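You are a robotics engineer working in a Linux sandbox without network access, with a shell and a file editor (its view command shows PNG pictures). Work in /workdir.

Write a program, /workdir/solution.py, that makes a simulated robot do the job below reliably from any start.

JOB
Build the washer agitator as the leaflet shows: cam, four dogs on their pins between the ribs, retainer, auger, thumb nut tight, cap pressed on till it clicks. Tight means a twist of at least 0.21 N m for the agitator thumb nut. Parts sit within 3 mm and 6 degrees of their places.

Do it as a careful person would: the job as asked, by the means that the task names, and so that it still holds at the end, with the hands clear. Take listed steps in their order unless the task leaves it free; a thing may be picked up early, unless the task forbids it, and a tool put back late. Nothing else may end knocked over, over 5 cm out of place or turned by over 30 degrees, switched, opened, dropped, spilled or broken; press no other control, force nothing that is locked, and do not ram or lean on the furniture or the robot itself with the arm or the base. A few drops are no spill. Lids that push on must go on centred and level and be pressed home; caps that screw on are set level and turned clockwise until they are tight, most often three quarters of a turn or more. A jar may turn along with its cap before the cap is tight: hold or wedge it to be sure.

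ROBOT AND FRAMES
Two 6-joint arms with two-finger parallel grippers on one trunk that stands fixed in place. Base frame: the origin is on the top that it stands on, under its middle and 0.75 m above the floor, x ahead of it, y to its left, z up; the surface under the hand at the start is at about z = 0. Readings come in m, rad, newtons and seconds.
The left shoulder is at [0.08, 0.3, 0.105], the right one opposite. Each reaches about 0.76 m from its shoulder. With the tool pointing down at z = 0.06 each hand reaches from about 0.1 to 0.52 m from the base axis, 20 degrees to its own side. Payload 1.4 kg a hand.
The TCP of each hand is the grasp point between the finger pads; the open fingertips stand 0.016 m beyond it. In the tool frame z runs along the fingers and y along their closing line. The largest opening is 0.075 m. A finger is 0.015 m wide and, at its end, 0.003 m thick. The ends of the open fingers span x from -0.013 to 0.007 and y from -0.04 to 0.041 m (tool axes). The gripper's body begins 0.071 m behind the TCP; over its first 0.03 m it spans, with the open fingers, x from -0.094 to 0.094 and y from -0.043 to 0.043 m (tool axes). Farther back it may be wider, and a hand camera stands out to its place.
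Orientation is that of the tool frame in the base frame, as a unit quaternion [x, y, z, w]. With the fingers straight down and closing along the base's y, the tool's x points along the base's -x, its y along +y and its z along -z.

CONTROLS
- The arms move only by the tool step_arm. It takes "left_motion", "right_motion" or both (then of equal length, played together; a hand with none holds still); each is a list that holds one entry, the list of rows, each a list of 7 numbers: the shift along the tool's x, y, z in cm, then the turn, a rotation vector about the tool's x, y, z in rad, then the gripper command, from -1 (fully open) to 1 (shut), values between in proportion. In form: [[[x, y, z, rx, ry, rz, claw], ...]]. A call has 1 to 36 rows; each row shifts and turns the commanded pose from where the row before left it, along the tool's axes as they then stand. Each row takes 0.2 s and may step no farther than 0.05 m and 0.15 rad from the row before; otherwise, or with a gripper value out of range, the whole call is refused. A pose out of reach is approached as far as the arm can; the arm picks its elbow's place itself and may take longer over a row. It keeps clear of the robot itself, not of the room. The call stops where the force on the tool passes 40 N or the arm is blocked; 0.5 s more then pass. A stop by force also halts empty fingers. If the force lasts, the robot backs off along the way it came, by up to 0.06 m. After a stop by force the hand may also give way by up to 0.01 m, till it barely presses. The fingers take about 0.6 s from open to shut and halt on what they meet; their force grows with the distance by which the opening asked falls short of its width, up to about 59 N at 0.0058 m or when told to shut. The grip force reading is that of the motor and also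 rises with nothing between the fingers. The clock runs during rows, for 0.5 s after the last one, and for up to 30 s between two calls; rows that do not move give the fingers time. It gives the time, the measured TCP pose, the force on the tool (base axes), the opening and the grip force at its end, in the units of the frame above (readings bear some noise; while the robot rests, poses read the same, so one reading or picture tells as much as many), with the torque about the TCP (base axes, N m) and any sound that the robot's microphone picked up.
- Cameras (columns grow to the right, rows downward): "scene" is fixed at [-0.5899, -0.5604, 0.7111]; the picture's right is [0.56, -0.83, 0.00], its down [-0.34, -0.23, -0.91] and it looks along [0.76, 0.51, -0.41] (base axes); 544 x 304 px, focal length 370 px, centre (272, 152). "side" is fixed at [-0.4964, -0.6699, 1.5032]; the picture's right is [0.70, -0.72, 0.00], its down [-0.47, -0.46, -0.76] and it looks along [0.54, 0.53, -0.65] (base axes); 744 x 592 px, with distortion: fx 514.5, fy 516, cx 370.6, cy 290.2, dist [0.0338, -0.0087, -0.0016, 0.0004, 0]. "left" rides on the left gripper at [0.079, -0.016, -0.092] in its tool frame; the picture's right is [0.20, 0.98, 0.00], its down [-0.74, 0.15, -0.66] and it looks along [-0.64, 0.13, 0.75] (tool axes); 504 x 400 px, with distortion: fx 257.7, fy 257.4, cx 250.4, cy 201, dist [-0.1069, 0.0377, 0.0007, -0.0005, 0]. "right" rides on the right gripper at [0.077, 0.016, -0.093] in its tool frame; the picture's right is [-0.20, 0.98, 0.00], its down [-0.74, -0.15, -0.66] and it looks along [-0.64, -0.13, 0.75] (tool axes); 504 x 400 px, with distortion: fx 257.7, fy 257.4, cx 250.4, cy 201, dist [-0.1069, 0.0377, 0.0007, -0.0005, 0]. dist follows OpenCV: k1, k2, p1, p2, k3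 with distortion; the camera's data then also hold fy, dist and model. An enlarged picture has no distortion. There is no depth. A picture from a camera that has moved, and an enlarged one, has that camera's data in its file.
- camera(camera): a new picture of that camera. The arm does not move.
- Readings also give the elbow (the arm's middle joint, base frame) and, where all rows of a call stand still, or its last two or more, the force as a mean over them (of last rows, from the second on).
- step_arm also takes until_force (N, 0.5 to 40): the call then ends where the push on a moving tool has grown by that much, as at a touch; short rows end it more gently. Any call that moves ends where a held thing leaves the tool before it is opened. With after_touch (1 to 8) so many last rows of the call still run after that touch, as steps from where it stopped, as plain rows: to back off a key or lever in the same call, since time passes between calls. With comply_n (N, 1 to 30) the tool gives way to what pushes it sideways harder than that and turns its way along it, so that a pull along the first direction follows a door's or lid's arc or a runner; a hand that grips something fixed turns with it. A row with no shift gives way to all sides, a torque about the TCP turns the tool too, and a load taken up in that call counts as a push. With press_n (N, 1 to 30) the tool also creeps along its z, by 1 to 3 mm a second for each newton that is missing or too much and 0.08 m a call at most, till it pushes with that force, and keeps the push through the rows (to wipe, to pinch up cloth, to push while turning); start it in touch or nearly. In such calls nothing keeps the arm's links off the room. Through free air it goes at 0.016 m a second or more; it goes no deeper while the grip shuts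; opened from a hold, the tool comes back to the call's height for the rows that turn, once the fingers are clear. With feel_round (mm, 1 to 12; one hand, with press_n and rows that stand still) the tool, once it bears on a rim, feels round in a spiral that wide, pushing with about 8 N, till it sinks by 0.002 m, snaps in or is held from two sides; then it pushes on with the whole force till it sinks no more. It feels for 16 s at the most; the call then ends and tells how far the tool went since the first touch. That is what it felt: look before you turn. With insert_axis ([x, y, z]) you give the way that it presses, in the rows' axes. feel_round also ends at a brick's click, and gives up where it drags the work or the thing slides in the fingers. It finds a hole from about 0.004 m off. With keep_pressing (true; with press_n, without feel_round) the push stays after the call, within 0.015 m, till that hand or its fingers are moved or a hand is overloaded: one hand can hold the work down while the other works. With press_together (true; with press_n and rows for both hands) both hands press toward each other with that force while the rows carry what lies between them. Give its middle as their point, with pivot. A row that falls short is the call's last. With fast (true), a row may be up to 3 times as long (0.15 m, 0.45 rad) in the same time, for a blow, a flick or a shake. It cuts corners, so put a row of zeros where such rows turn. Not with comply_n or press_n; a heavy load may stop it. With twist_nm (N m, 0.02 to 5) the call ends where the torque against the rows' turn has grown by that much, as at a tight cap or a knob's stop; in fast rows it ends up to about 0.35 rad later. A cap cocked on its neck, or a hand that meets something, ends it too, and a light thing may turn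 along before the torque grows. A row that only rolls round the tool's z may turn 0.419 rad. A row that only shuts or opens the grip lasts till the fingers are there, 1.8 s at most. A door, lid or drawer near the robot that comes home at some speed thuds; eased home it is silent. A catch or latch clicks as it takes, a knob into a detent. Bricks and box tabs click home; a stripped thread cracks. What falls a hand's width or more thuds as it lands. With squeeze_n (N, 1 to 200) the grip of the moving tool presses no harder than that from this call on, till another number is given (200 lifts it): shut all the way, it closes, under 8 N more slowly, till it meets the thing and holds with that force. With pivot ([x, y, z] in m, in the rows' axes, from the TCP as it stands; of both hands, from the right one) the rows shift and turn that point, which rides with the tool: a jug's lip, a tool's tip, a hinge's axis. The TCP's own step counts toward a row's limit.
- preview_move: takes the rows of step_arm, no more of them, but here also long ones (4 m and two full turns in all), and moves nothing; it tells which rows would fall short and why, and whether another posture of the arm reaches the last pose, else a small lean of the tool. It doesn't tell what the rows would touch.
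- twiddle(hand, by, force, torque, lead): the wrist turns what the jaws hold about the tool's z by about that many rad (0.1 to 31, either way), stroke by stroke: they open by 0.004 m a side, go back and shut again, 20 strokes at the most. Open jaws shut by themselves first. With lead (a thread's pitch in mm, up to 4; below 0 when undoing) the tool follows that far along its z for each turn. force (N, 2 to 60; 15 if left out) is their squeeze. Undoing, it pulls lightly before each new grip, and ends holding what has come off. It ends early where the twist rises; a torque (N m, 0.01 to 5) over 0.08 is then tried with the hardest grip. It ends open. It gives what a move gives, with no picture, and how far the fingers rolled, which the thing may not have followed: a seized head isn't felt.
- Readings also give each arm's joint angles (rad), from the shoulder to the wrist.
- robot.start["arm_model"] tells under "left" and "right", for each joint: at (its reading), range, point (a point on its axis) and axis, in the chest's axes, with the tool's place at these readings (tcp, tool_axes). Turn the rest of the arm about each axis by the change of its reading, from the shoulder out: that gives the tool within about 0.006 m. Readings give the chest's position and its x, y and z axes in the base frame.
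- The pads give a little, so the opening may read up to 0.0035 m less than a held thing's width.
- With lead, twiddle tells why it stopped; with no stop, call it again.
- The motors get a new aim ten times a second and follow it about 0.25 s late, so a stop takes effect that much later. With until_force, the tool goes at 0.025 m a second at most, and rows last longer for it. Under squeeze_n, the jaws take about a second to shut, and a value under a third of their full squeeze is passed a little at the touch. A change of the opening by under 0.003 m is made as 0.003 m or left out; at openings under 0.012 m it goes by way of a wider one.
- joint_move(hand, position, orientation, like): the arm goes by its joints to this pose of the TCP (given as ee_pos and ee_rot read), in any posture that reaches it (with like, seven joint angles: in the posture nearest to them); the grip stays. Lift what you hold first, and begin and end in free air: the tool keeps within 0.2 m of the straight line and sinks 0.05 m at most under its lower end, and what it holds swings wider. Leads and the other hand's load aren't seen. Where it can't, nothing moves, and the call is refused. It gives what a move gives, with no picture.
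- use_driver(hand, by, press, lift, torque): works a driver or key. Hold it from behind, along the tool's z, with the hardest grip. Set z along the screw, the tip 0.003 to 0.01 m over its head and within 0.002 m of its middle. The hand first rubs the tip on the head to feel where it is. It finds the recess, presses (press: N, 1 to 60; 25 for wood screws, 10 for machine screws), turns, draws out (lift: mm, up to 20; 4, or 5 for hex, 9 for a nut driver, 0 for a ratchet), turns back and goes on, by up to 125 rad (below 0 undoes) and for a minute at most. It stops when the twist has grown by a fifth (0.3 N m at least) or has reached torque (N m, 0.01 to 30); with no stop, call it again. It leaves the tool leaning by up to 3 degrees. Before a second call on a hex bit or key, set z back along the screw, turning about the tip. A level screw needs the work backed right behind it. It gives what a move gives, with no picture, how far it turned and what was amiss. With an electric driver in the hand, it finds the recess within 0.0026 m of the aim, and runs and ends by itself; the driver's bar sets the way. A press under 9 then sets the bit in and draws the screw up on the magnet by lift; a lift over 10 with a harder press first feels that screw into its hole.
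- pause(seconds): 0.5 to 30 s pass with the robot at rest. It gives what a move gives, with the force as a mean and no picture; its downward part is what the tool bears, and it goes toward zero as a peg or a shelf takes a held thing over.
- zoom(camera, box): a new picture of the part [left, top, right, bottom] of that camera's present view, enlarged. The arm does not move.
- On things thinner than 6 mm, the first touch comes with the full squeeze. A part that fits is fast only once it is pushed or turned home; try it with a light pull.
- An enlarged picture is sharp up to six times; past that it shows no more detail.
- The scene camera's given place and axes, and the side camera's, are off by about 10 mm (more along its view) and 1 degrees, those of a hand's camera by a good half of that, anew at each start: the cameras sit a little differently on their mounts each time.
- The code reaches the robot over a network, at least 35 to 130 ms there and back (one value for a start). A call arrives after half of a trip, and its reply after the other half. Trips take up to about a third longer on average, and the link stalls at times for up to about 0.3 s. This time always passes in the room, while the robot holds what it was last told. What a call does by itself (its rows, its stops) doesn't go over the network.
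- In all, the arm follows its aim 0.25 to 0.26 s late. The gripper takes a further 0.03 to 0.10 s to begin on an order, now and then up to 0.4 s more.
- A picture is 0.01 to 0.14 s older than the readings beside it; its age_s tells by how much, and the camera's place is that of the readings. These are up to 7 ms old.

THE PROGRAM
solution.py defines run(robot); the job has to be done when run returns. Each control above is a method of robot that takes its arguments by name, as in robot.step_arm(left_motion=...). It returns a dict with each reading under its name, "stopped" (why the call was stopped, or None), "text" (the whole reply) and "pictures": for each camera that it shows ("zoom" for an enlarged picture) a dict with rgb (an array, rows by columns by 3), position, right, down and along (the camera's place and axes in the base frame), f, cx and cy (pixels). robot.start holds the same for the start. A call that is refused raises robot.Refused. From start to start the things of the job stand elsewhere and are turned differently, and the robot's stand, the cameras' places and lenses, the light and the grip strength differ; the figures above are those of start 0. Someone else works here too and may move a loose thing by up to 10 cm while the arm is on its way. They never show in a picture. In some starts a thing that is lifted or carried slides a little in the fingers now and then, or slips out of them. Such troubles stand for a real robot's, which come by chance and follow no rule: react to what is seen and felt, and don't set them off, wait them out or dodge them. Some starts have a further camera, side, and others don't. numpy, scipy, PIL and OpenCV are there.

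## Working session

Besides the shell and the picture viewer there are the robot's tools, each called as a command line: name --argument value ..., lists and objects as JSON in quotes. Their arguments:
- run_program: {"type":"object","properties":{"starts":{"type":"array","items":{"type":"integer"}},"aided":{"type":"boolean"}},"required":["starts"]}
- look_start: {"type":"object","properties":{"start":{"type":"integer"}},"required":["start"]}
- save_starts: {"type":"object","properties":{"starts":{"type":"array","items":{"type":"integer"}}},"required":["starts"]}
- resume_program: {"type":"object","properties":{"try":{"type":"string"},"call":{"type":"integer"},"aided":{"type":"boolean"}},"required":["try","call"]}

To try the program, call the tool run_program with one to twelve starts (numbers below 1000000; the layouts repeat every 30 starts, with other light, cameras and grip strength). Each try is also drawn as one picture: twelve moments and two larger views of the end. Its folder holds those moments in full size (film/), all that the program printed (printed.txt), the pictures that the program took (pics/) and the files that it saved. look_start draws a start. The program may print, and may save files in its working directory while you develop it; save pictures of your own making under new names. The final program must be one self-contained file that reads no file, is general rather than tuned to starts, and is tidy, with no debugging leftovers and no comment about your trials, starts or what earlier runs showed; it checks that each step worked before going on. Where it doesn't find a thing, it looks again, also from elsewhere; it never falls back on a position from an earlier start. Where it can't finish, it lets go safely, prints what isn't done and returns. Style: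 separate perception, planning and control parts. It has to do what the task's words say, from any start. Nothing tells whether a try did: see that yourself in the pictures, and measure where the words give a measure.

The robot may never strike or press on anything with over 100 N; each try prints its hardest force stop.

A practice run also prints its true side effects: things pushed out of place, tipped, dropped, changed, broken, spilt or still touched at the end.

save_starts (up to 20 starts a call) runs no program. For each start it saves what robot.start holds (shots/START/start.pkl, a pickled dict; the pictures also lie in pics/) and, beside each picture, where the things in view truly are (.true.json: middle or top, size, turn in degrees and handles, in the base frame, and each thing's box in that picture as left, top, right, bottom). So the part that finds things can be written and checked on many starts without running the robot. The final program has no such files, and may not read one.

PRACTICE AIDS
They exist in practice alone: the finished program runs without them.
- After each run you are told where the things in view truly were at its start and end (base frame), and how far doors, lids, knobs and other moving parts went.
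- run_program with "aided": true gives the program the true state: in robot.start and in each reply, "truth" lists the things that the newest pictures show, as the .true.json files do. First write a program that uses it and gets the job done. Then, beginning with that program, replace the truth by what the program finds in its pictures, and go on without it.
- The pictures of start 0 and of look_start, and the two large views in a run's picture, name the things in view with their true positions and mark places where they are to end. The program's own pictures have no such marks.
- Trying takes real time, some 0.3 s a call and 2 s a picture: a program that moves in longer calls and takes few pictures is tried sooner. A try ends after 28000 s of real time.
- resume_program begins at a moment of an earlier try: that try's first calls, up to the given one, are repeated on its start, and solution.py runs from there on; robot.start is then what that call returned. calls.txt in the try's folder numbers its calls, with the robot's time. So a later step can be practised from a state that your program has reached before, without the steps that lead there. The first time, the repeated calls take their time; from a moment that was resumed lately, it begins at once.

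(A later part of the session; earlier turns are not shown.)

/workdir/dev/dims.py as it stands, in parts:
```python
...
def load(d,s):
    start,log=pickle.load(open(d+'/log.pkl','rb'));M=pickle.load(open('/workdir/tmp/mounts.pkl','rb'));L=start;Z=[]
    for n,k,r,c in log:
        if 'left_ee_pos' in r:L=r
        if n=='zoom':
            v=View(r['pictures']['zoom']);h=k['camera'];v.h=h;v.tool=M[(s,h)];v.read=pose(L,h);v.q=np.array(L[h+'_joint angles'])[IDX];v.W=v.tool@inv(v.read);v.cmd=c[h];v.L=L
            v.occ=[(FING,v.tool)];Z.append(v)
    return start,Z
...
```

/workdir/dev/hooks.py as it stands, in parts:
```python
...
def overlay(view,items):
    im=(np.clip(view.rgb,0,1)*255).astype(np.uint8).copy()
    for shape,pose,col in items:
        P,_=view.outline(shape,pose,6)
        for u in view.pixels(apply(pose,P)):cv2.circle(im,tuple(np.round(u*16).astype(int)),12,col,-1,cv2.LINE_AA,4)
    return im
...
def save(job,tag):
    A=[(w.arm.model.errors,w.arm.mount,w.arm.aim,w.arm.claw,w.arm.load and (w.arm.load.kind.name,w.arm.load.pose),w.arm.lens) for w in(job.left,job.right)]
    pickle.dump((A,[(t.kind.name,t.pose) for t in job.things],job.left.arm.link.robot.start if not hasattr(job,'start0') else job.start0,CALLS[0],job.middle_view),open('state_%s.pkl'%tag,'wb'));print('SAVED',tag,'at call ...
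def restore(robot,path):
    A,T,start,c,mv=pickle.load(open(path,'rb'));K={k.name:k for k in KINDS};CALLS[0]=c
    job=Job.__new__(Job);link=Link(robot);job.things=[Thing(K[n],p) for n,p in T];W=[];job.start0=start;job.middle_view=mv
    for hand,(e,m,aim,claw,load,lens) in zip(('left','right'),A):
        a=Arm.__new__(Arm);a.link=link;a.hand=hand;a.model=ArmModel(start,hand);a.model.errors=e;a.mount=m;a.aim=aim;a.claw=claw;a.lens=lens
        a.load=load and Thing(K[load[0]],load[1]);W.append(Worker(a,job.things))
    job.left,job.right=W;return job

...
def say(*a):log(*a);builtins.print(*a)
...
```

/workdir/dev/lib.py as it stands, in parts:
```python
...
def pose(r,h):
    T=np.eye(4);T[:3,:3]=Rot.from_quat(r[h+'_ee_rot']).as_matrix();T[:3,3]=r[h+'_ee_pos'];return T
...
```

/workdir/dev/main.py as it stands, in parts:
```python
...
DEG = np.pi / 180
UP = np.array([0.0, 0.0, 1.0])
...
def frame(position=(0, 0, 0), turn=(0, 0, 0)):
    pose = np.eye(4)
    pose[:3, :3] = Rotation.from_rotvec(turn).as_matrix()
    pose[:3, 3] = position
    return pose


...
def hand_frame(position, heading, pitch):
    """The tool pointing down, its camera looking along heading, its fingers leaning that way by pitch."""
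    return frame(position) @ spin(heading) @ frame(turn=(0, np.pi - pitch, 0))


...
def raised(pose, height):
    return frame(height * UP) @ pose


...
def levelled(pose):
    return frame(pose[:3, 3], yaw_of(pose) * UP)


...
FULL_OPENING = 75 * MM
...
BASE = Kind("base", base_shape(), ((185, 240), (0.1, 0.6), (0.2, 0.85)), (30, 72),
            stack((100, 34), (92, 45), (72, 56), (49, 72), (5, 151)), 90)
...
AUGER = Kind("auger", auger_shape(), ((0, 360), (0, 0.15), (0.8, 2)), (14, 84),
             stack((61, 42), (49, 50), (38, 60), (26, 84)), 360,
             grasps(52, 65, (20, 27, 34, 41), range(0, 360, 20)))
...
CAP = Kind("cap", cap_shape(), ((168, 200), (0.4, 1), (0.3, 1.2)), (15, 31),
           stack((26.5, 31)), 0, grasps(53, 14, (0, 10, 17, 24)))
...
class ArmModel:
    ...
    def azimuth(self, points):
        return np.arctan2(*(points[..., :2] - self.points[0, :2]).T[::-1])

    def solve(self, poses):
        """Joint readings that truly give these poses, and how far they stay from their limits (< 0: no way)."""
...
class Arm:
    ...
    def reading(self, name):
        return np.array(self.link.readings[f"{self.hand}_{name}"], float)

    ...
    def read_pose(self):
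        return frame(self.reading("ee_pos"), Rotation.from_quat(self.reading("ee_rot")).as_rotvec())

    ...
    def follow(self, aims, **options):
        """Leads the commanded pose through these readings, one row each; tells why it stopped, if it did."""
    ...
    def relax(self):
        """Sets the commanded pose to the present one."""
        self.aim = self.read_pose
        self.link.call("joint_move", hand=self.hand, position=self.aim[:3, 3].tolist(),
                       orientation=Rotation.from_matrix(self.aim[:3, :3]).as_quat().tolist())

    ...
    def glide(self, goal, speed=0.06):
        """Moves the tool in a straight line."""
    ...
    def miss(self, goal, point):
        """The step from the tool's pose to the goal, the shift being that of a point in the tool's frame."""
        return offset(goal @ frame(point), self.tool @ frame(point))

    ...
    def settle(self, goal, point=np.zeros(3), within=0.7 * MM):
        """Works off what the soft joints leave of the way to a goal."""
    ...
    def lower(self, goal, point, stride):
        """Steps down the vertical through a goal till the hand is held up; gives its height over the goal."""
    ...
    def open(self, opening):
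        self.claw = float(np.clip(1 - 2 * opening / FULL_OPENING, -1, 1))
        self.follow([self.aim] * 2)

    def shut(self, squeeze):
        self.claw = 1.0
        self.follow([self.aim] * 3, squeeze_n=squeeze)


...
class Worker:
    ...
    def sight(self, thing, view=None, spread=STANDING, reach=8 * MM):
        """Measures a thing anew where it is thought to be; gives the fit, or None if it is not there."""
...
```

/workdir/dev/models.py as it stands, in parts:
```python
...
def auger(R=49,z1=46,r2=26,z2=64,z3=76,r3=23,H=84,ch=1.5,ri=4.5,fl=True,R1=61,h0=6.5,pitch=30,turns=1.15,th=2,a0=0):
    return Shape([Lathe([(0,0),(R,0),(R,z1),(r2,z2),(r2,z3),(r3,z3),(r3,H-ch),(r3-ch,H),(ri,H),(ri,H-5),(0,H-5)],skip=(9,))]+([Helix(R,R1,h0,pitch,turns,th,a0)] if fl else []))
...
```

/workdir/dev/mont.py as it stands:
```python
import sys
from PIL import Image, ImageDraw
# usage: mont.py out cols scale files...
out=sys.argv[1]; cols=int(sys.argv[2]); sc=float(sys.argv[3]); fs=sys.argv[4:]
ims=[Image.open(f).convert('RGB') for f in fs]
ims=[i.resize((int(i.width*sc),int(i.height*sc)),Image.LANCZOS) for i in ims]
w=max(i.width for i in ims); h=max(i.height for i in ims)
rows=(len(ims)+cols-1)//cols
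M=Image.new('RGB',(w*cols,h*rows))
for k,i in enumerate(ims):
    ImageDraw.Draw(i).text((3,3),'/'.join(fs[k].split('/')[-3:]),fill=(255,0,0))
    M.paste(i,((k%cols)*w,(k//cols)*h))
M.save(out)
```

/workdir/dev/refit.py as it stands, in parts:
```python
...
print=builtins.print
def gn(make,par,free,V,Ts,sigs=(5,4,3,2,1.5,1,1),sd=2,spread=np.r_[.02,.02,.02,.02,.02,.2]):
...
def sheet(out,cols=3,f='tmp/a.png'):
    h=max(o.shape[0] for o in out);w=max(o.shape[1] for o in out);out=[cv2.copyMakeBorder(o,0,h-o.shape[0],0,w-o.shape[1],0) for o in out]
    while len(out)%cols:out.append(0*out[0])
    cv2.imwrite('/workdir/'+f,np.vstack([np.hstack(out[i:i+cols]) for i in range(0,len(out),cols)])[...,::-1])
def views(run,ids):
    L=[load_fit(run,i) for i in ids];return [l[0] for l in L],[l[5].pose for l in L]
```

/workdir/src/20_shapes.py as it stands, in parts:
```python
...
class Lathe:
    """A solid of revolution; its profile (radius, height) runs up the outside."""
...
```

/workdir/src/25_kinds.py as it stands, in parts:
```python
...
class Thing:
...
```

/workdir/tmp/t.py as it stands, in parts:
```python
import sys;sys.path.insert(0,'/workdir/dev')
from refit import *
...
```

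resume_program --try "020_start0" --call 867

```text
start 0: the program ran to its end; ended at 1164 s after 56 calls; force stops 0; side effects: none; picture: runs/022_start0/film.png
truly, at the start (base frame, m): agitator base middle [0.231, -0.101, 0.076], turned 102.0 degrees; agitator cam middle [0.269, 0.341, 0.026], turned -83.0 degrees; agitator dog middle [0.362, 0.372, 0.015], turned 7.0 degrees; agitator dog middle [0.369, 0.321, 0.015], turned 7.0 degrees; agitator dog middle [0.375, 0.269, 0.015], turned 7.0 degrees; agitator dog middle [0.382, 0.207, 0.015], turned -155.0 degrees; dog retainer middle [0.283, 0.225, 0.017], turned -83.0 degrees; agitator auger middle [0.341, -0.356, 0.05], turned -100.0 degrees; agitator thumb nut middle [0.294, -0.453, 0.016], turned 180.0 degrees; agitator cap middle [0.364, -0.474, 0.024], turned -100.0 degrees; dog parts board middle [0.32, 0.288, 0.006], turned -83.0 degrees; spray bottle middle [0.544, -0.332, 0.135], turned 21.0 degrees; spray bottle trigger middle [0.51, -0.345, 0.225], turned to -0.0 degrees (shut 0.0, open 20.0); auger parts board middle [0.334, -0.395, 0.006], turned -100.0 degrees; dish sponge middle [0.619, 0.249, 0.016]; carrot top middle [0.605, -0.475, 0.012], turned -154.0 degrees
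truly, at the end (base frame, m): agitator base middle [0.231, -0.101, 0.076], turned 102.0 degrees; agitator auger middle [0.231, -0.101, 0.1], turned -78.0 degrees; agitator cap middle [0.231, -0.1, 0.151], turned -63.0 degrees; dog parts board middle [0.32, 0.288, 0.006], turned -83.0 degrees; auger parts board middle [0.334, -0.395, 0.006], turned -100.0 degrees; spray bottle trigger middle [0.51, -0.345, 0.225], turned to -0.0 degrees (shut 0.0, open 20.0); washing machine agitator leaflet middle [0.588, -0.043, 0.133], turned -86.0 degrees; spray bottle middle [0.544, -0.332, 0.135], turned 21.0 degrees; dish sponge middle [0.619, 0.249, 0.016]
truly, parts that move: spray bottle trigger turns from 0 (shut) to 20 (open) degrees: -0 at the start, -0 to -0 on the way, -0 at the end
open 0.0514 (4.8 0.1 30.9 y179.9 t162.3)
height 0.002048165645327754
0 None (0.1 -1.0 77.9 y120.2 t0.6) [0.8 0.7 7.3] [-2.  -1.9  6.5] ['stopped', 'text', 'time_s', 'chest position', 'chest axes', 'pictures']
1 None (0.1 -0.9 77.9 y120.0 t0.7) [1.  0.2 8.1] [-2.  -1.9  8.5] ['stopped', 'text', 'time_s', 'chest position', 'chest axes', 'pictures']
2 None (0.3 -0.2 77.5 y120.0 t1.1) [-0.7  0.9  6.7] [-1.4 -2.2 10.1] ['stopped', 'text', 'time_s', 'chest position', 'chest axes', 'pictures']
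3 None (0.4 -0.1 77.3 y119.9 t1.6) [ 0.1 -0.1  9.3] [-1.4 -2.4 11.8] ['stopped', 'text', 'time_s', 'chest position', 'chest axes', 'pictures']
4 None (0.2 0.1 77.2 y119.9 t1.9) [-1.  -0.7 10.1] [-1.4 -2.3 13.7] ['stopped', 'text', 'time_s', 'chest position', 'chest axes', 'pictures']
5 None (0.2 0.1 77.2 y119.9 t2.2) [-1.3 -0.6 11.4] [-1.4 -2.4 15.6] ['stopped', 'text', 'time_s', 'chest position', 'chest axes', 'pictures']
6 None (0.2 0.4 77.0 y119.9 t2.4) [-1.7 -1.1 13.4] [-1.3 -2.4 17.4] ['stopped', 'text', 'time_s', 'chest position', 'chest axes', 'pictures']
7 None (-0.1 0.5 77.0 y119.9 t2.9) [-2.1 -0.9 14.1] [-1.4 -2.3 19.3] ['stopped', 'text', 'time_s', 'chest position', 'chest axes', 'pictures']
8 it fell short of its aim (0.3 0.5 77.7 y119.9 t3.2) [-0.3  0.9  1. ] [-0.1 -0.4  0.9] ['stopped', 'text', 'time_s', 'chest position', 'chest axes', 'pictures']
```

```bash
cd /workdir; cat runs/022_start0/log.txt | cut -c1-220; ls runs/022_start0/fits/*.jpg | wc -l; python dev/mont.py tmp/a.png 4 0.7 runs/022_start0/fits/*.jpg
```

```text
  #1 c871 thumb nut 0.69 (233.8 -100.4 142.2 y74.9 t0.3) d [-1.  -3.   2.8] [ 0.2 -0.1 -1.7] 0.4s
  #2 c872 auger 0.68 (234.2 -96.7 55.7 y-81.7 t0.2) d [ 1.4 -1.3  0.1] [ 0.2  0.1 -1.4] 0.2s
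  #3 c873 base 0.52 (234.9 -96.3 -2.1 y12.3 t0.1) d [ 1.7  0.1 -0.1] [-0.1  0.  -3.5] 0.2s
  #4 c875 thumb nut 0.72 (232.9 -100.3 142.7 y74.7 t0.1) d [-0.9  0.1  0.5] [ 0.1 -0.  -0.3] 0.3s
  #5 c876 auger 0.63 (235.1 -96.9 55.8 y-78.6 t0.2) d [ 0.9 -0.2  0.1] [0.1 0.1 3.1] 0.2s
  #6 c877 base 0.60 (235.6 -97.4 -1.8 y13.2 t0.1) d [ 0.7 -1.1  0.2] [0.1 0.  0.9] 0.2s
  #7 c880 cap 0.81 (364.9 -472.3 6.8 y3.8 t0.6) d [-0.9 -0.2  3.8] [-0.6  0.3  0.4] 0.4s
   c885 shut 51.4 mm 23 N
  c886 SHORT right [-2.2  1.5 -6.9  9.6 14.5 -0.6] [-30.6  12.5 103.   51.6  81.1 -34.4] [-30.6  11.9 102.2  51.9  81.1 -34.5] (358.3 -475.0 74.3 y-174.9 t163.4)
  #8 c887 cap 0.86 (4.8 0.1 30.9 y179.9 t162.3) d [0.7 0.1 0.4] [ 0.1  0.2 -0.2] 0.2s
SAVED capheld at call 887
open 0.0514 (4.8 0.1 30.9 y179.9 t162.3)
  #9 c891 cap 0.83 (4.3 0.1 31.5 y-180.0 t162.4) d [-0.5 -0.   0.6] [-0.1 -0.1  0.2] 0.1s
  #10 c891 auger 0.74 (234.4 -96.5 56.1 y-79.6 t0.2) d [-0.8  0.4  0.3] [ 0.   0.2 -1. ] 0.1s
  #11 c893 cap 0.83 (4.3 0.1 31.5 y-179.9 t162.5) d [0. 0. 0.] [-0. -0.  0.] 0.1s
  #12 c893 auger 0.71 (234.3 -96.9 56.2 y-79.4 t0.2) d [-0.  -0.4  0. ] [0.  0.2 0.2] 0.1s
   c894 lower [  0.7   0.2 -26.8   6.5  -9.9  -1.4] lag [-0.2 -0.5 -0.5] F [1.5 1.3 0.7]
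   c895 lower [  0.5  -0.4 -24.3   0.4  -8.4   6.3] lag [-0.3 -0.1 -0.5] F [1.6 0.3 1.8]
   c896 lower [  0.9  -0.3 -21.3   2.4  -0.9   2.8] lag [-1.  0. -1.] F [3.  1.9 3.4]
   c897 lower [  0.2   0.  -18.7   2.4  -1.    2.8] lag [-0.8 -0.1 -1.1] F [0.6 0.8 0.6]
   c898 lower [ -0.4  -0.1 -16.3   3.6   1.6   3.2] lag [-0.3  0.1 -1. ] F [1.6 2.4 2.6]
   c899 lower [  0.3   0.1 -13.9   3.8   2.    0.7] lag [-0.8  0.  -0.9] F [1.4 0.9 1.2]
   c900 lower [  0.3  -0.3 -10.5   4.3  -0.3   3.1] lag [-0.9  0.5 -1.8] F [2.3 2.2 1.7]
   c901 lower [-0.4 -0.3 -8.8 -3.8  3.4  3.7] lag [-0.5  0.4 -1.1] F [1.  1.2 1.6]
   c902 lower [ 0.   1.3 -6.2 -3.1  1.5  3.6] lag [-0.7 -1.  -1.1] F [0.2 1.6 1.4]
   c903 lower [ 0.1  1.1 -3.8 -0.5  2.9 -2.4] lag [-0.8 -1.3 -1. ] F [1.4 2.9 1.9]
   c904 lower [ 0.5  0.7 -2.3 -0.2  3.  -4.2] lag [-1.3 -1.5 -0. ] F [0.4 0.7 1.6]
   c905 lower [ 0.5  0.6 -2.1 -0.2  3.  -4.2] lag [-1.6 -1.7  2.3] F [0.2 1.2 4.2]
   c906 lower [ 0.7  0.5 -2.  -3.7  5.8 -2.5] lag [-2.  -2.   4.7] F [-0.8 -2.5  2.9]
height 0.002048165645327754
SAVED capdown at call 906
0 None (0.1 -1.0 77.9 y120.2 t0.6) [0.8 0.7 7.3] [-2.  -1.9  6.5] ['stopped', 'text', 'time_s', 'chest position', 'chest axes', 'pictures']
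1 None (0.1 -0.9 77.9 y120.0 t0.7) [1.  0.2 8.1] [-2.  -1.9  8.5] ['stopped', 'text', 'time_s', 'chest position', 'chest axes', 'pictures']
2 None (0.3 -0.2 77.5 y120.0 t1.1) [-0.7  0.9  6.7] [-1.4 -2.2 10.1] ['stopped', 'text', 'time_s', 'chest position', 'chest axes', 'pictures']
3 None (0.4 -0.1 77.3 y119.9 t1.6) [ 0.1 -0.1  9.3] [-1.4 -2.4 11.8] ['stopped', 'text', 'time_s', 'chest position', 'chest axes', 'pictures']
4 None (0.2 0.1 77.2 y119.9 t1.9) [-1.  -0.7 10.1] [-1.4 -2.3 13.7] ['stopped', 'text', 'time_s', 'chest position', 'chest axes', 'pictures']
5 None (0.2 0.1 77.2 y119.9 t2.2) [-1.3 -0.6 11.4] [-1.4 -2.4 15.6] ['stopped', 'text', 'time_s', 'chest position', 'chest axes', 'pictures']
6 None (0.2 0.4 77.0 y119.9 t2.4) [-1.7 -1.1 13.4] [-1.3 -2.4 17.4] ['stopped', 'text', 'time_s', 'chest position', 'chest axes', 'pictures']
7 None (-0.1 0.5 77.0 y119.9 t2.9) [-2.1 -0.9 14.1] [-1.4 -2.3 19.3] ['stopped', 'text', 'time_s', 'chest position', 'chest axes', 'pictures']
8 it fell short of its aim (0.3 0.5 77.7 y119.9 t3.2) [-0.3  0.9  1. ] [-0.1 -0.4  0.9] ['stopped', 'text', 'time_s', 'chest position', 'chest axes', 'pictures']
  #13 c917 cap 0.69 (5.8 0.1 30.8 y180.0 t158.9) d [ 1.5 -0.  -0.7] [ 0.1  3.5 -0.1] 0.3s
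  #14 c921 cap 0.78 (234.0 -97.9 135.2 y43.2 t0.2) d [0.4 0.1 1.1] [0.  0.2 2.5] 0.2s
  #15 c922 auger 0.64 (234.9 -97.2 56.0 y-79.0 t0.3) d [ 0.6 -0.3 -0.2] [-0.   0.3  0.5] 0.2s
  #16 c923 base 0.56 (235.6 -97.5 -1.8 y13.1 t0.0) d [ 0.  -0.1  0. ] [ 0.   0.  -0.1] 0.1s
16
```

View /workdir/tmp/a.png

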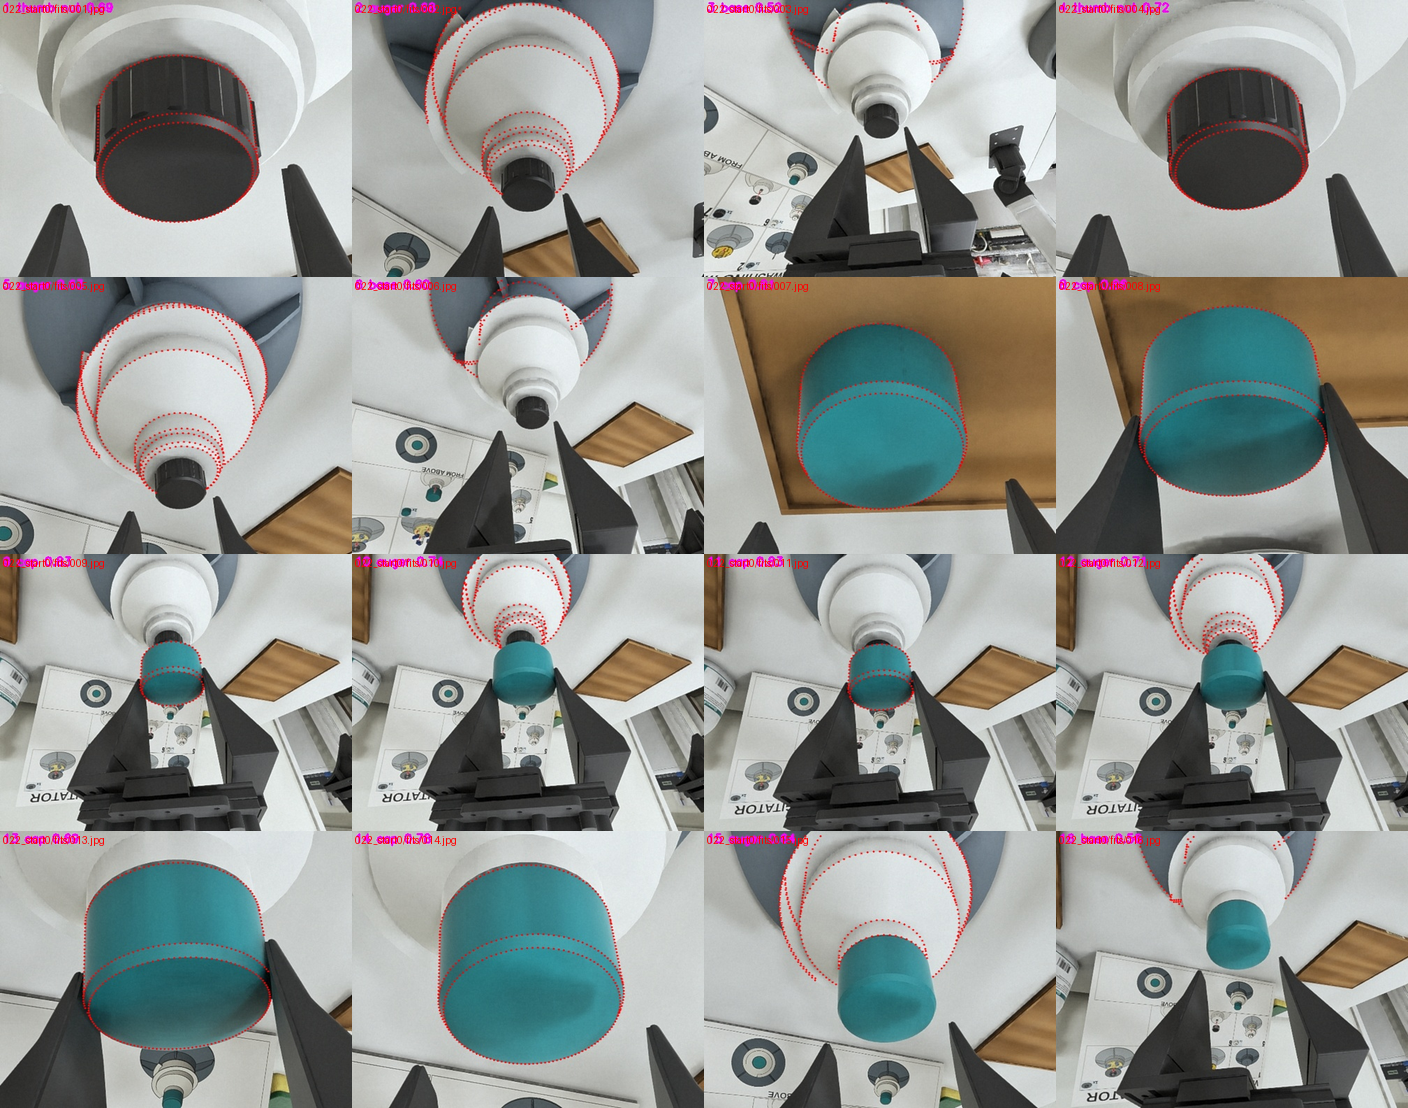

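```bash
cd /workdir; tail -3 runs/022_start0/calls.txt; cat > solution.py <<'E'
import sys; sys.path.insert(0,'/workdir/dev')
from hooks import *
def run(robot):
    job=restore(robot,'/workdir/runs/022_start0/state_capdown.pkl');R=job.right;arm=R.arm;get=lambda k:[t for t in job.things if t.kind is k]
    CALLS[0]=923;arm.load=None;arm.relax();arm.claw=1-2*arm.opening/FULL_OPENING
    base=get(BASE)[0];auger=get(AUGER)[0]
    cap=Thing(CAP,raised(levelled(auger.pose),.079));job.things.append(cap);R.sight(cap);save(job,'capon')
    az=arm.model.azimuth(cap.pose[:3,3]);tip=np.array((0,0,.016))
    for p in(0,5,10,15,20):
        T=hand_frame(cap.pose[:3,3]+.031*UP,az,p*DEG)@frame(-tip);say(p,arm.model.solve(np.array([T,raised(T,.015)]))[1])
    T=hand_frame(cap.pose[:3,3]+.031*UP,az,10*DEG)@frame(-tip)
    arm.shut(25);arm.glide(raised(T,.012));arm.settle(raised(T,.008),tip);R.sight(cap);say('h',arm.lower(T,tip,lambda h:.002))
    def rep(tag):say(tag,arm.miss(T,tip)*1e3,arm.reading('force'),[l for l in arm.link.readings['text'].split('\n') if not l.startswith(('left','right','chest'))],[k for k in arm.link.readings if not k.startswith(('left','right'))])
    for n in(10,15,20,25,30):
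        arm.follow([arm.aim]*20,press_n=n,insert_axis=(arm.read_pose[:3,:3].T@-UP).tolist(),keep_pressing=True);rep(n)
    R.sight(cap)
    arm.relax();rep('relax');arm.glide(raised(T,.02));arm.open(.07);R.sight(cap);R.sight(auger);R.sight(base)
E
```

```text
921 1163.9 s zoom
922 1164.1 s zoom
923 1164.4 s zoom
```

resume_program --try "022_start0" --call 923

```text
start 0: the program ran to its end; ended at 1205 s after 26 calls; force stops 0; side effects: none; picture: runs/023_start0/film.png
truly, at the start (base frame, m): agitator base middle [0.231, -0.101, 0.076], turned 102.0 degrees; agitator cam middle [0.269, 0.341, 0.026], turned -83.0 degrees; agitator dog middle [0.362, 0.372, 0.015], turned 7.0 degrees; agitator dog middle [0.369, 0.321, 0.015], turned 7.0 degrees; agitator dog middle [0.375, 0.269, 0.015], turned 7.0 degrees; agitator dog middle [0.382, 0.207, 0.015], turned -155.0 degrees; dog retainer middle [0.283, 0.225, 0.017], turned -83.0 degrees; agitator auger middle [0.341, -0.356, 0.05], turned -100.0 degrees; agitator thumb nut middle [0.294, -0.453, 0.016], turned 180.0 degrees; agitator cap middle [0.364, -0.474, 0.024], turned -100.0 degrees; dog parts board middle [0.32, 0.288, 0.006], turned -83.0 degrees; spray bottle middle [0.544, -0.332, 0.135], turned 21.0 degrees; spray bottle trigger middle [0.51, -0.345, 0.225], turned to -0.0 degrees (shut 0.0, open 20.0); auger parts board middle [0.334, -0.395, 0.006], turned -100.0 degrees; dish sponge middle [0.619, 0.249, 0.016]; carrot top middle [0.605, -0.475, 0.012], turned -154.0 degrees
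truly, at the end (base frame, m): agitator base middle [0.231, -0.101, 0.076], turned 102.0 degrees; agitator auger middle [0.231, -0.1, 0.1], turned -78.0 degrees; agitator thumb nut middle [0.231, -0.101, 0.15], turned 51.0 degrees; agitator cap middle [0.231, -0.1, 0.15], turned -63.0 degrees; dog parts board middle [0.32, 0.288, 0.006], turned -83.0 degrees; auger parts board middle [0.334, -0.395, 0.006], turned -100.0 degrees; spray bottle trigger middle [0.51, -0.345, 0.225], turned to -0.0 degrees (shut 0.0, open 20.0); washing machine agitator leaflet middle [0.588, -0.043, 0.133], turned -86.0 degrees; spray bottle middle [0.544, -0.332, 0.135], turned 21.0 degrees; dish sponge middle [0.619, 0.249, 0.016]
truly, parts that move: spray bottle trigger turns from 0 (shut) to 20 (open) degrees: -0 at the start, -0 to -0 on the way, -0 at the end
0 [-0.  -0.1]
5 [ 0. -0.]
10 [0.1 0.1]
15 [0.2 0.2]
20 [0.3 0.2]
h -0.0003896251829924313
10 [ -0.1  -0.7   1.  -37.4  30.3  -0.5] [-1.   0.9 12.6] ['time_s: 1182.6'] ['stopped', 'text', 'time_s', 'chest position', 'chest axes', 'pictures']
15 [  0.4  -0.5   2.  -52.5  43.2   0.3] [-0.3 -0.3 16. ] ['time_s: 1187.1'] ['stopped', 'text', 'time_s', 'chest position', 'chest axes', 'pictures']
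20 [ -0.1  -0.4   2.6 -67.6  56.1   1.2] [-2.1 -0.8 21.1] ['time_s: 1191.7', 'heard: snap'] ['stopped', 'text', 'time_s', 'chest position', 'chest axes', 'heard', 'pictures']
25 [  0.4  -0.    6.7 -82.6  69.3  -0.6] [-2.7 -2.1 27.8] ['time_s: 1196.2'] ['stopped', 'text', 'time_s', 'chest position', 'chest axes', 'pictures']
30 [  0.4  -0.4   6.9 -98.5  84.    0.3] [-3.2 -3.3 33.3] ['time_s: 1200.8'] ['stopped', 'text', 'time_s', 'chest position', 'chest axes', 'pictures']
relax [   0.2   -0.3    0.9 -118.    97.1    0.9] [-2.4 -2.1  1.9] ['time_s: 1201.9'] ['stopped', 'text', 'time_s', 'chest position', 'chest axes', 'pictures']
```

```bash
cd /workdir; cat runs/023_start0/log.txt | cut -c1-220; python dev/mont.py tmp/a.png 3 0.9 runs/023_start0/fits/*.jpg
```

```text
  #1 c925 cap 0.77 (234.2 -97.9 134.9 y-80.2 t0.2) d [-0.1 -1.  -0.2] [ 0.   0.2 -0.8] 0.2s
SAVED capon at call 925
0 [-0.  -0.1]
5 [ 0. -0.]
10 [0.1 0.1]
15 [0.2 0.2]
20 [0.3 0.2]
   c926 shut 0.0 mm 2 N
  #2 c931 cap 0.76 (233.9 -98.2 135.3 y-76.6 t0.2) d [-0.3 -0.3  0.3] [0.2 0.1 3.6] 0.2s
   c932 lower [ 0.2 -0.1 -5.6  3.  -3.9 -0.4] lag [-0.6 -0.3  1.7] F [1.5 1.3 2.1]
   c933 lower [ 0.2  0.  -3.1  5.7 -4.9 -0.3] lag [-0.7 -0.3  1.3] F [0.2 1.8 2.2]
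   c934 lower [-0.3 -0.3 -0.1  1.1 -4.8  1.2] lag [-0.3  0.   0.2] F [0.9 2.7 2.4]
   c935 lower [-0.3 -0.4  0.2 -2.4 -2.1  1.2] lag [-0.1  0.2  1.9] F [1.  3.  4.5]
   c936 lower [-0.5 -0.3  0.3 -0.6 -1.2  1.4] lag [0.3 0.3 3.8] F [1.4 3.6 4.8]
   c937 lower [-0.3 -0.4  0.4 -5.7  5.4 -1.2] lag [0.2 0.5 5.7] F [1.5 1.5 5. ]
h -0.0003896251829924313
10 [ -0.1  -0.7   1.  -37.4  30.3  -0.5] [-1.   0.9 12.6] ['time_s: 1182.6'] ['stopped', 'text', 'time_s', 'chest position', 'chest axes', 'pictures']
15 [  0.4  -0.5   2.  -52.5  43.2   0.3] [-0.3 -0.3 16. ] ['time_s: 1187.1'] ['stopped', 'text', 'time_s', 'chest position', 'chest axes', 'pictures']
  c940 TEXT heard: snap
20 [ -0.1  -0.4   2.6 -67.6  56.1   1.2] [-2.1 -0.8 21.1] ['time_s: 1191.7', 'heard: snap'] ['stopped', 'text', 'time_s', 'chest position', 'chest axes', 'heard', 'pictures']
25 [  0.4  -0.    6.7 -82.6  69.3  -0.6] [-2.7 -2.1 27.8] ['time_s: 1196.2'] ['stopped', 'text', 'time_s', 'chest position', 'chest axes', 'pictures']
30 [  0.4  -0.4   6.9 -98.5  84.    0.3] [-3.2 -3.3 33.3] ['time_s: 1200.8'] ['stopped', 'text', 'time_s', 'chest position', 'chest axes', 'pictures']
  #3 c943 cap 0.82 (233.0 -98.9 127.6 y-79.5 t1.1) d [-0.9 -0.8 -7.7] [-0.8  0.7 -2.8] 0.2s
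relax [   0.2   -0.3    0.9 -118.    97.1    0.9] [-2.4 -2.1  1.9] ['time_s: 1201.9'] ['stopped', 'text', 'time_s', 'chest position', 'chest axes', 'pictures']
  #4 c947 cap 0.82 (234.1 -98.3 134.1 y-77.5 t0.3) d [1.1 0.6 6.5] [0.3 0.2 2. ] 0.2s
  #5 c948 auger 0.66 (234.8 -97.2 55.8 y-80.0 t0.3) d [ 0.5 -0.3 -0.4] [ 0.1  0.3 -0.6] 0.3s
  #6 c949 base 0.50 (234.8 -97.6 -1.7 y13.1 t0.1) d [-0.8 -0.1  0.1] [ 0.1 -0.  -0.1] 0.2s
```

View /workdir/tmp/a.png

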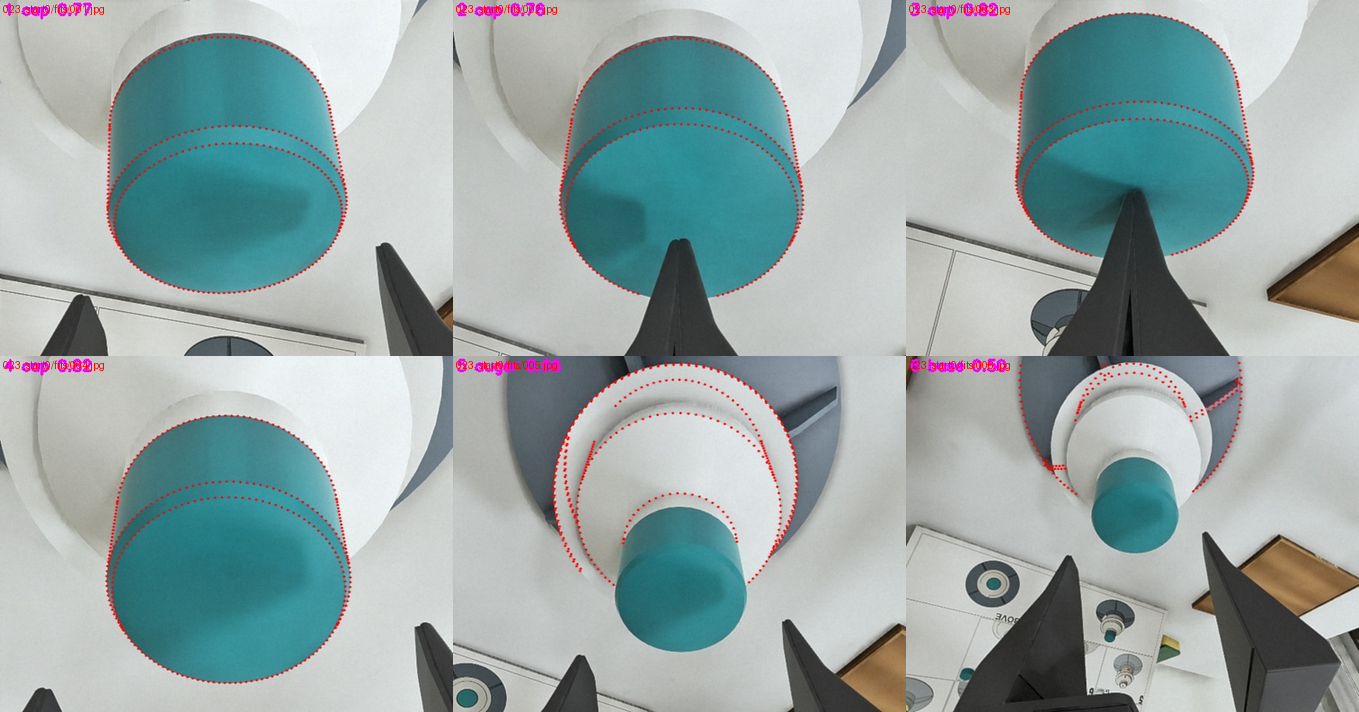

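```bash
cd /workdir; cat dev/refit.py; cat dev/sub.py; cat dev/layouts.py; cat runs/018_start0/solution.py; grep -v lower runs/018_start0/log.txt | cut -c1-200 | head -40; python - <<'E'
import json,glob
f=sorted(glob.glob('/workdir/shots/0/pics/*.true.json'))[0]
d=json.load(open(f))
print(f)
for f in sorted(glob.glob('/workdir/shots/0/pics/*side.true.json')):
  d=json.load(open(f))
  for t in (d if isinstance(d,list) else d.get('things',d)):print(t)
E
```

```text
"""dev: joint fit of shape parameters over several saved views"""
import sys;sys.path.insert(0,'/workdir/dev')
from hooks import *
import main
print=builtins.print
def gn(make,par,free,V,Ts,sigs=(5,4,3,2,1.5,1,1),sd=2,spread=np.r_[.02,.02,.02,.02,.02,.2]):
    par=dict(par);Ts=list(Ts);T0=list(Ts);nf=len(free);p0=np.array([par[k] for k in free],float)
    for sig in sigs:
        m=make(**par);ms=[make(**{**par,k:par[k]+1e-4}) for k in free]
        N=nf+6*len(V);H=np.zeros((N,N));b=np.zeros(N);H[range(nf),range(nf)]=sd**-2.;b[:nf]=(p0-[par[k] for k in free])/sd**2;sc=[]
        for i,(v,T) in enumerate(zip(V,Ts)):
            eye=apply(inverse(T),v.camera[:3,3]);gap=3.0137*v.pixel_size(T[:3,3])
            E=lambda s:[np.vstack(x) for x in zip(*[p.edges(eye,gap) for p in s])]
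            P,D=E(m);dP=[]
            for mm in ms:
                Q=E(mm)[0];dP.append((Q-P)/1e-4 if len(Q)==len(P) else 0*P)
            dP=np.array(dP).reshape(nf,len(P),3);ok=v.shows(apply(T,P),[(m,T)]);P,D,dP=P[ok],D[ok],dP[:,ok]
            placed=apply(T,P);n=v.normals(T,P,D);off,st=v.nearest_edges(v.pixels(placed),n,sig);l=v.local(placed)
            rate=np.c_[n,-(n*l[:,:2]).sum(1)/l[:,2]]*v.focal/l[:,2:];rate=rate@v.camera[:3,:3].T
            J=np.c_[np.einsum('kij,ij->ik',dP,rate@T[:3,:3]),rate,np.cross(placed-T[:3,3],rate)];w=st/(1+(off/(.6*sig))**2)**2/3
            sl=np.r_[np.arange(nf),nf+6*i+np.arange(6)];H[np.ix_(sl,sl)]+=J.T@(w[:,None]*J);b[sl]+=J.T@(w*off);sp=getattr(v,"spread",spread);H[sl[nf:],sl[nf:]]+=sp**-2;b[sl[nf:]]-=sp**-2*offset(T,T0[i])
            sc.append(np.mean(st*(abs(off)<1.2)))
        x=np.linalg.solve(H,b)
        for j,k in enumerate(free):par[k]+=x[j]
        Ts=[nudge(T,x[nf+6*i:nf+6*i+6]) for i,T in enumerate(Ts)]
    s=np.sqrt(np.diag(np.linalg.inv(H)))
    print(', '.join('%s=%.2f(%.2f)'%(k,par[k],s[j]) for j,k in enumerate(free)),' '.join('%.2f'%x for x in sc));print(*map(ps,Ts));return par,Ts
def sheet(out,cols=3,f='tmp/a.png'):
    h=max(o.shape[0] for o in out);w=max(o.shape[1] for o in out);out=[cv2.copyMakeBorder(o,0,h-o.shape[0],0,w-o.shape[1],0) for o in out]
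    while len(out)%cols:out.append(0*out[0])
    cv2.imwrite('/workdir/'+f,np.vstack([np.hstack(out[i:i+cols]) for i in range(0,len(out),cols)])[...,::-1])
def views(run,ids):
    L=[load_fit(run,i) for i in ids];return [l[0] for l in L],[l[5].pose for l in L]
def sub(f,a,b,n=1):
    f='/workdir/src/'+f+'.py' if '.' not in f else f
    s=open(f).read();assert a in s,(f,a);open(f,'w').write(s.replace(a,b) if n==0 else s.replace(a,b,n))
import json,glob,pickle
import numpy as np
def truth(s):
    th={}
    for f in sorted(glob.glob(f'/workdir/shots/{s}/pics/*.true.json')):
        for t in json.load(open(f))['things']:
            th[(t['name'],tuple(t['centre']))]=t
    return list(th.values())
if __name__=='__main__':
  for s in range(30):
    T=truth(s)
    st=pickle.load(open(f'shots/{s}/start.pkl','rb'))
    g=lambda n:[ (t['centre'][0],t['centre'][1],int(t.get('yaw',0))) for t in T if t['name']==n]
    print(s,'side' in st['pictures'],np.round(st['left_ee_pos'][:2],2),np.round(st['right_ee_pos'][:2],2),'base',g('agitator base'),'dogb',g('dog parts board'),'augb',g('auger parts board'),'spray',g('spray bottle'),'leaf',g('washing machine agitator leaflet'),len(g('agitator dog')))
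    szs={(t['name'],tuple(t.get('size',[])),t.get('tilt')) for t in T if 'agit' in t['name'] or 'dog' in t['name']}
    if s==0: s0=szs
    if szs-s0: print('   ',szs-s0)
  print({t['name'] for s in range(30) for t in truth(s)})
import sys; sys.path.insert(0,'/workdir/dev')
from hooks import *
def run(robot):
    job=restore(robot,'/workdir/runs/017_start0/state_augerdown.pkl');R=job.right;L=job.left;arm=R.arm;get=lambda k:[t for t in job.things if t.kind is k]
    base=get(BASE)[0];base.pose=raised(base.pose,-.002)
    auger=R.let_go(.035);L.park();R.sight(auger);R.sight(base)
    az=arm.model.azimuth(base.pose[:3,3])
    seats=frame((0,0,.142))@symmetries(NUT);mouth=.009
    R.take(get(NUT)[0],levelled(base.pose)@seats,mouth+APPROACH);save(job,'nutheld')
    g=inverse(arm.load.pose);h=yaw_of(g)+np.pi
    seat=inverse(levelled(base.pose))@frame(base.pose[:3,3]+.142*UP,(az-h+50*DEG)*UP)
    say('height',R.thread_on(base,seat[None],mouth));R.sight(auger);R.sight_load();save(job,'nutdown')
  #1 c608 auger 0.65 (235.0 -96.7 56.0 y-76.5 t0.1) d [-0.3 -1.  -0.3] [0.1 0.1 0.4] 0.2s
  #2 c609 base 0.49 (233.6 -98.9 -1.5 y14.3 t0.1) d [-0.6 -2.7  0.8] [0.  0.1 1.1] 0.2s
  #3 c613 thumb nut 0.71 (296.8 -449.6 8.9 y-134.8 t0.5) d [2.4 1.3 0.3] [-0.1  0.5  0.1] 0.7s
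   c619 shut 27.2 mm 22 N
  #4 c621 thumb nut 0.83 (0.6 0.2 22.5 y179.6 t164.0) d [0.2 0.2 2.4] [ 0.3 -0.7 -0.5] 0.4s
SAVED nutheld at call 621
  #5 c626 thumb nut 0.77 (0.1 0.1 23.0 y179.5 t164.0) d [-0.5 -0.1  0.5] [ 0.1 -0.  -0.1] 0.1s
  #6 c626 base 0.54 (234.0 -96.9 -1.7 y16.0 t0.2) d [ 0.3  2.  -0.3] [0.1 0.1 1.7] 0.1s
  #7 c630 thumb nut 0.81 (-0.1 0.1 23.4 y179.6 t163.9) d [-0.2 -0.   0.3] [-0.1  0.1  0.2] 0.1s
  #8 c630 base 0.48 (233.2 -96.4 -1.9 y15.8 t0.2) d [-0.8  0.5 -0.2] [ 0.2  0.  -0.2] 0.1s
height 0.007993887324891896
  #9 c636 auger 0.64 (232.9 -95.4 55.5 y-80.3 t0.4) d [-2.1  1.3 -0.5] [ 0.4  0.2 -3.8] 0.3s
  #10 c637 thumb nut 0.83 (0.7 0.4 22.3 y-179.6 t164.7) d [ 0.8  0.3 -1. ] [-0.6 -0.8  0.9] 0.4s
SAVED nutdown at call 637
/workdir/shots/0/pics/000_left.true.json
{'name': 'agitator base', 'centre': [0.231, -0.101, 0.076], 'size': [0.2, 0.2, 0.151], 'yaw': 102.0, 'tilt': 0, 'foot_top_z': [0.0, 0.151], 'box': [371, 429, 433, 486]}
{'name': 'agitator cam', 'centre': [0.269, 0.341, 0.026], 'size': [0.086, 0.086, 0.036], 'yaw': -83.0, 'tilt': 0, 'foot_top_z': [0.008, 0.044], 'box': [309, 367, 332, 386]}
{'name': 'agitator dog', 'centre': [0.362, 0.372, 0.015], 'size': [0.027, 0.014, 0.014], 'yaw': 7.0, 'tilt': 0, 'foot_top_z': [0.008, 0.022], 'box': [330, 354, 337, 361]}
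{'name': 'agitator dog', 'centre': [0.369, 0.321, 0.015], 'size': [0.027, 0.014, 0.014], 'yaw': 7.0, 'tilt': 0, 'foot_top_z': [0.008, 0.022], 'box': [341, 361, 347, 367]}
{'name': 'agitator dog', 'centre': [0.375, 0.269, 0.015], 'size': [0.027, 0.014, 0.014], 'yaw': 7.0, 'tilt': 0, 'foot_top_z': [0.008, 0.022], 'box': [352, 367, 357, 374]}
{'name': 'agitator dog', 'centre': [0.382, 0.207, 0.015], 'size': [0.027, 0.014, 0.014], 'yaw': -155.0, 'tilt': 0, 'foot_top_z': [0.008, 0.022], 'box': [365, 375, 370, 383]}
{'name': 'dog retainer', 'centre': [0.283, 0.225, 0.017], 'size': [0.082, 0.082, 0.017], 'yaw': -83.0, 'tilt': 0, 'foot_top_z': [0.008, 0.025], 'box': [333, 382, 356, 401]}
{'name': 'agitator auger', 'centre': [0.341, -0.356, 0.05], 'size': [0.122, 0.122, 0.084], 'yaw': -100.0, 'tilt': 0, 'foot_top_z': [0.008, 0.092], 'box': [468, 466, 510, 504]}
{'name': 'agitator thumb nut', 'centre': [0.294, -0.453, 0.016], 'size': [0.028, 0.028, 0.015], 'yaw': 180.0, 'tilt': 0, 'foot_top_z': [0.008, 0.023], 'box': [500, 514, 511, 527]}
{'name': 'agitator cap', 'centre': [0.364, -0.474, 0.024], 'size': [0.053, 0.053, 0.031], 'yaw': -100.0, 'tilt': 0, 'foot_top_z': [0.008, 0.039], 'box': [516, 497, 536, 519]}
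{'name': 'dog parts board', 'centre': [0.32, 0.288, 0.006], 'size': [0.23, 0.21, 0.011], 'yaw': -83.0, 'tilt': 0, 'foot_top_z': [0.0, 0.011], 'box': [299, 347, 381, 412]}
{'name': 'spray bottle', 'centre': [0.544, -0.332, 0.135], 'size': [0.111, 0.058, 0.27], 'yaw': 21.0, 'tilt': 0, 'foot_top_z': [0.0, 0.27], 'box': [507, 386, 538, 456]}
{'name': 'spray bottle trigger', 'centre': [0.51, -0.345, 0.225], 'handles': [[0.503, -0.347, 0.22]], 'moves': 'turns', 'axis': [0.36, -0.93, 0.0], 'pivot': [0.513, -0.343, 0.248], 'now': -0.0, 'shut_open': [0.0, 20.0], 'box': [524, 409, 530, 417]}
{'name': 'auger parts board', 'centre': [0.334, -0.395, 0.006], 'size': [0.23, 0.21, 0.011], 'yaw': -100.0, 'tilt': 0, 'foot_top_z': [0.0, 0.011], 'box': [445, 452, 550, 553]}
{'name': 'dish sponge', 'centre': [0.619, 0.249, 0.016], 'corners': [[0.581, 0.287, 0.003], [0.57, 0.228, 0.003], [0.658, 0.211, 0.017], [0.669, 0.27, 0.003]], 'top_z': 0.032, 'box': [388, 328, 411, 352]}
{'name': 'carrot top', 'centre': [0.605, -0.475, 0.012], 'size': [0.036, 0.022, 0.014], 'yaw': -154.0, 'tilt': 9, 'foot_top_z': [0.003, 0.021], 'box': [563, 453, 570, 462]}
```

```bash
cd /workdir; cat > tmp/t.py <<'E'
import sys;sys.path.insert(0,'/workdir/dev')
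from refit import *
r='/workdir/runs/022_start0'
V,T=views(r,[1,4]);_,A=views(r,[2,5]);_,B=views(r,[3,6])
def make(R,r,h,H,z):return [Lathe([(0,z),(R,z),(R,h),(r,H),(0,H)])]
Ts=[frame(((a[:3,3]+b[:3,3]+.058*UP)/2+.084*UP)) for a,b in zip(A,B)]
print(*map(ps,Ts))
for v in V:v.spread=np.r_[.0007,.0007,.0003,.004,.004,.1]
par,Ts=gn(make,dict(R=13.9,r=13,h=14,H=15,z=.5),['R','r','h','z'],V,[frame(t[:3,3]) for t in Ts],sigs=(9,7,5,4,3,2,1.5,1,1))
out=[overlay(v,[(make(**par),t,(255,0,0))]) for v,t in zip(V,Ts)]
out=[cv2.resize(o[60:360,110:410],None,fx=2.2,fy=2.2,interpolation=cv2.INTER_CUBIC) for o in out]
r='/workdir/runs/023_start0'
V,T=views(r,[4]);_,A=views(r,[5]);_,B=views(r,[6])
def make(R,r,h,H,z):return [Lathe([(0,z),(R,z),(R,h),(r,H),(0,31)])]
Ts=[frame(((a[:3,3]+b[:3,3]+.058*UP)/2+.076*UP)) for a,b in zip(A,B)]
for v in V:v.spread=np.r_[.0005,.0005,.0003,.004,.004,.1]
print(*map(ps,Ts))
par,Ts=gn(make,dict(R=26.4,r=25,h=26.5,H=29.5,z=0),['R','r','h','H','z'],V,Ts,sigs=(9,7,5,4,3,2,1.5,1,1))
out+=[overlay(v,[(make(**par),t,(255,0,0))]) for v,t in zip(V,Ts)]
sheet(out,3)
E
python tmp/t.py
```

```text
(234.6 -96.5 139.8 y0.0 t0.0) (235.3 -97.2 140.0 y0.0 t0.0)
R=13.95(0.03), r=12.97(0.03), h=13.91(0.04), z=0.71(0.06) 0.66 0.69
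(234.9 -97.7 139.7 y-0.0 t0.1) (235.7 -97.8 139.8 y0.0 t0.1)
(234.8 -97.4 132.0 y0.0 t0.0)
R=26.23(0.12), r=24.89(0.12), h=26.08(0.60), H=29.22(0.58), z=0.17(0.69) 0.82
(235.0 -97.6 132.0 y0.0 t0.3)
```

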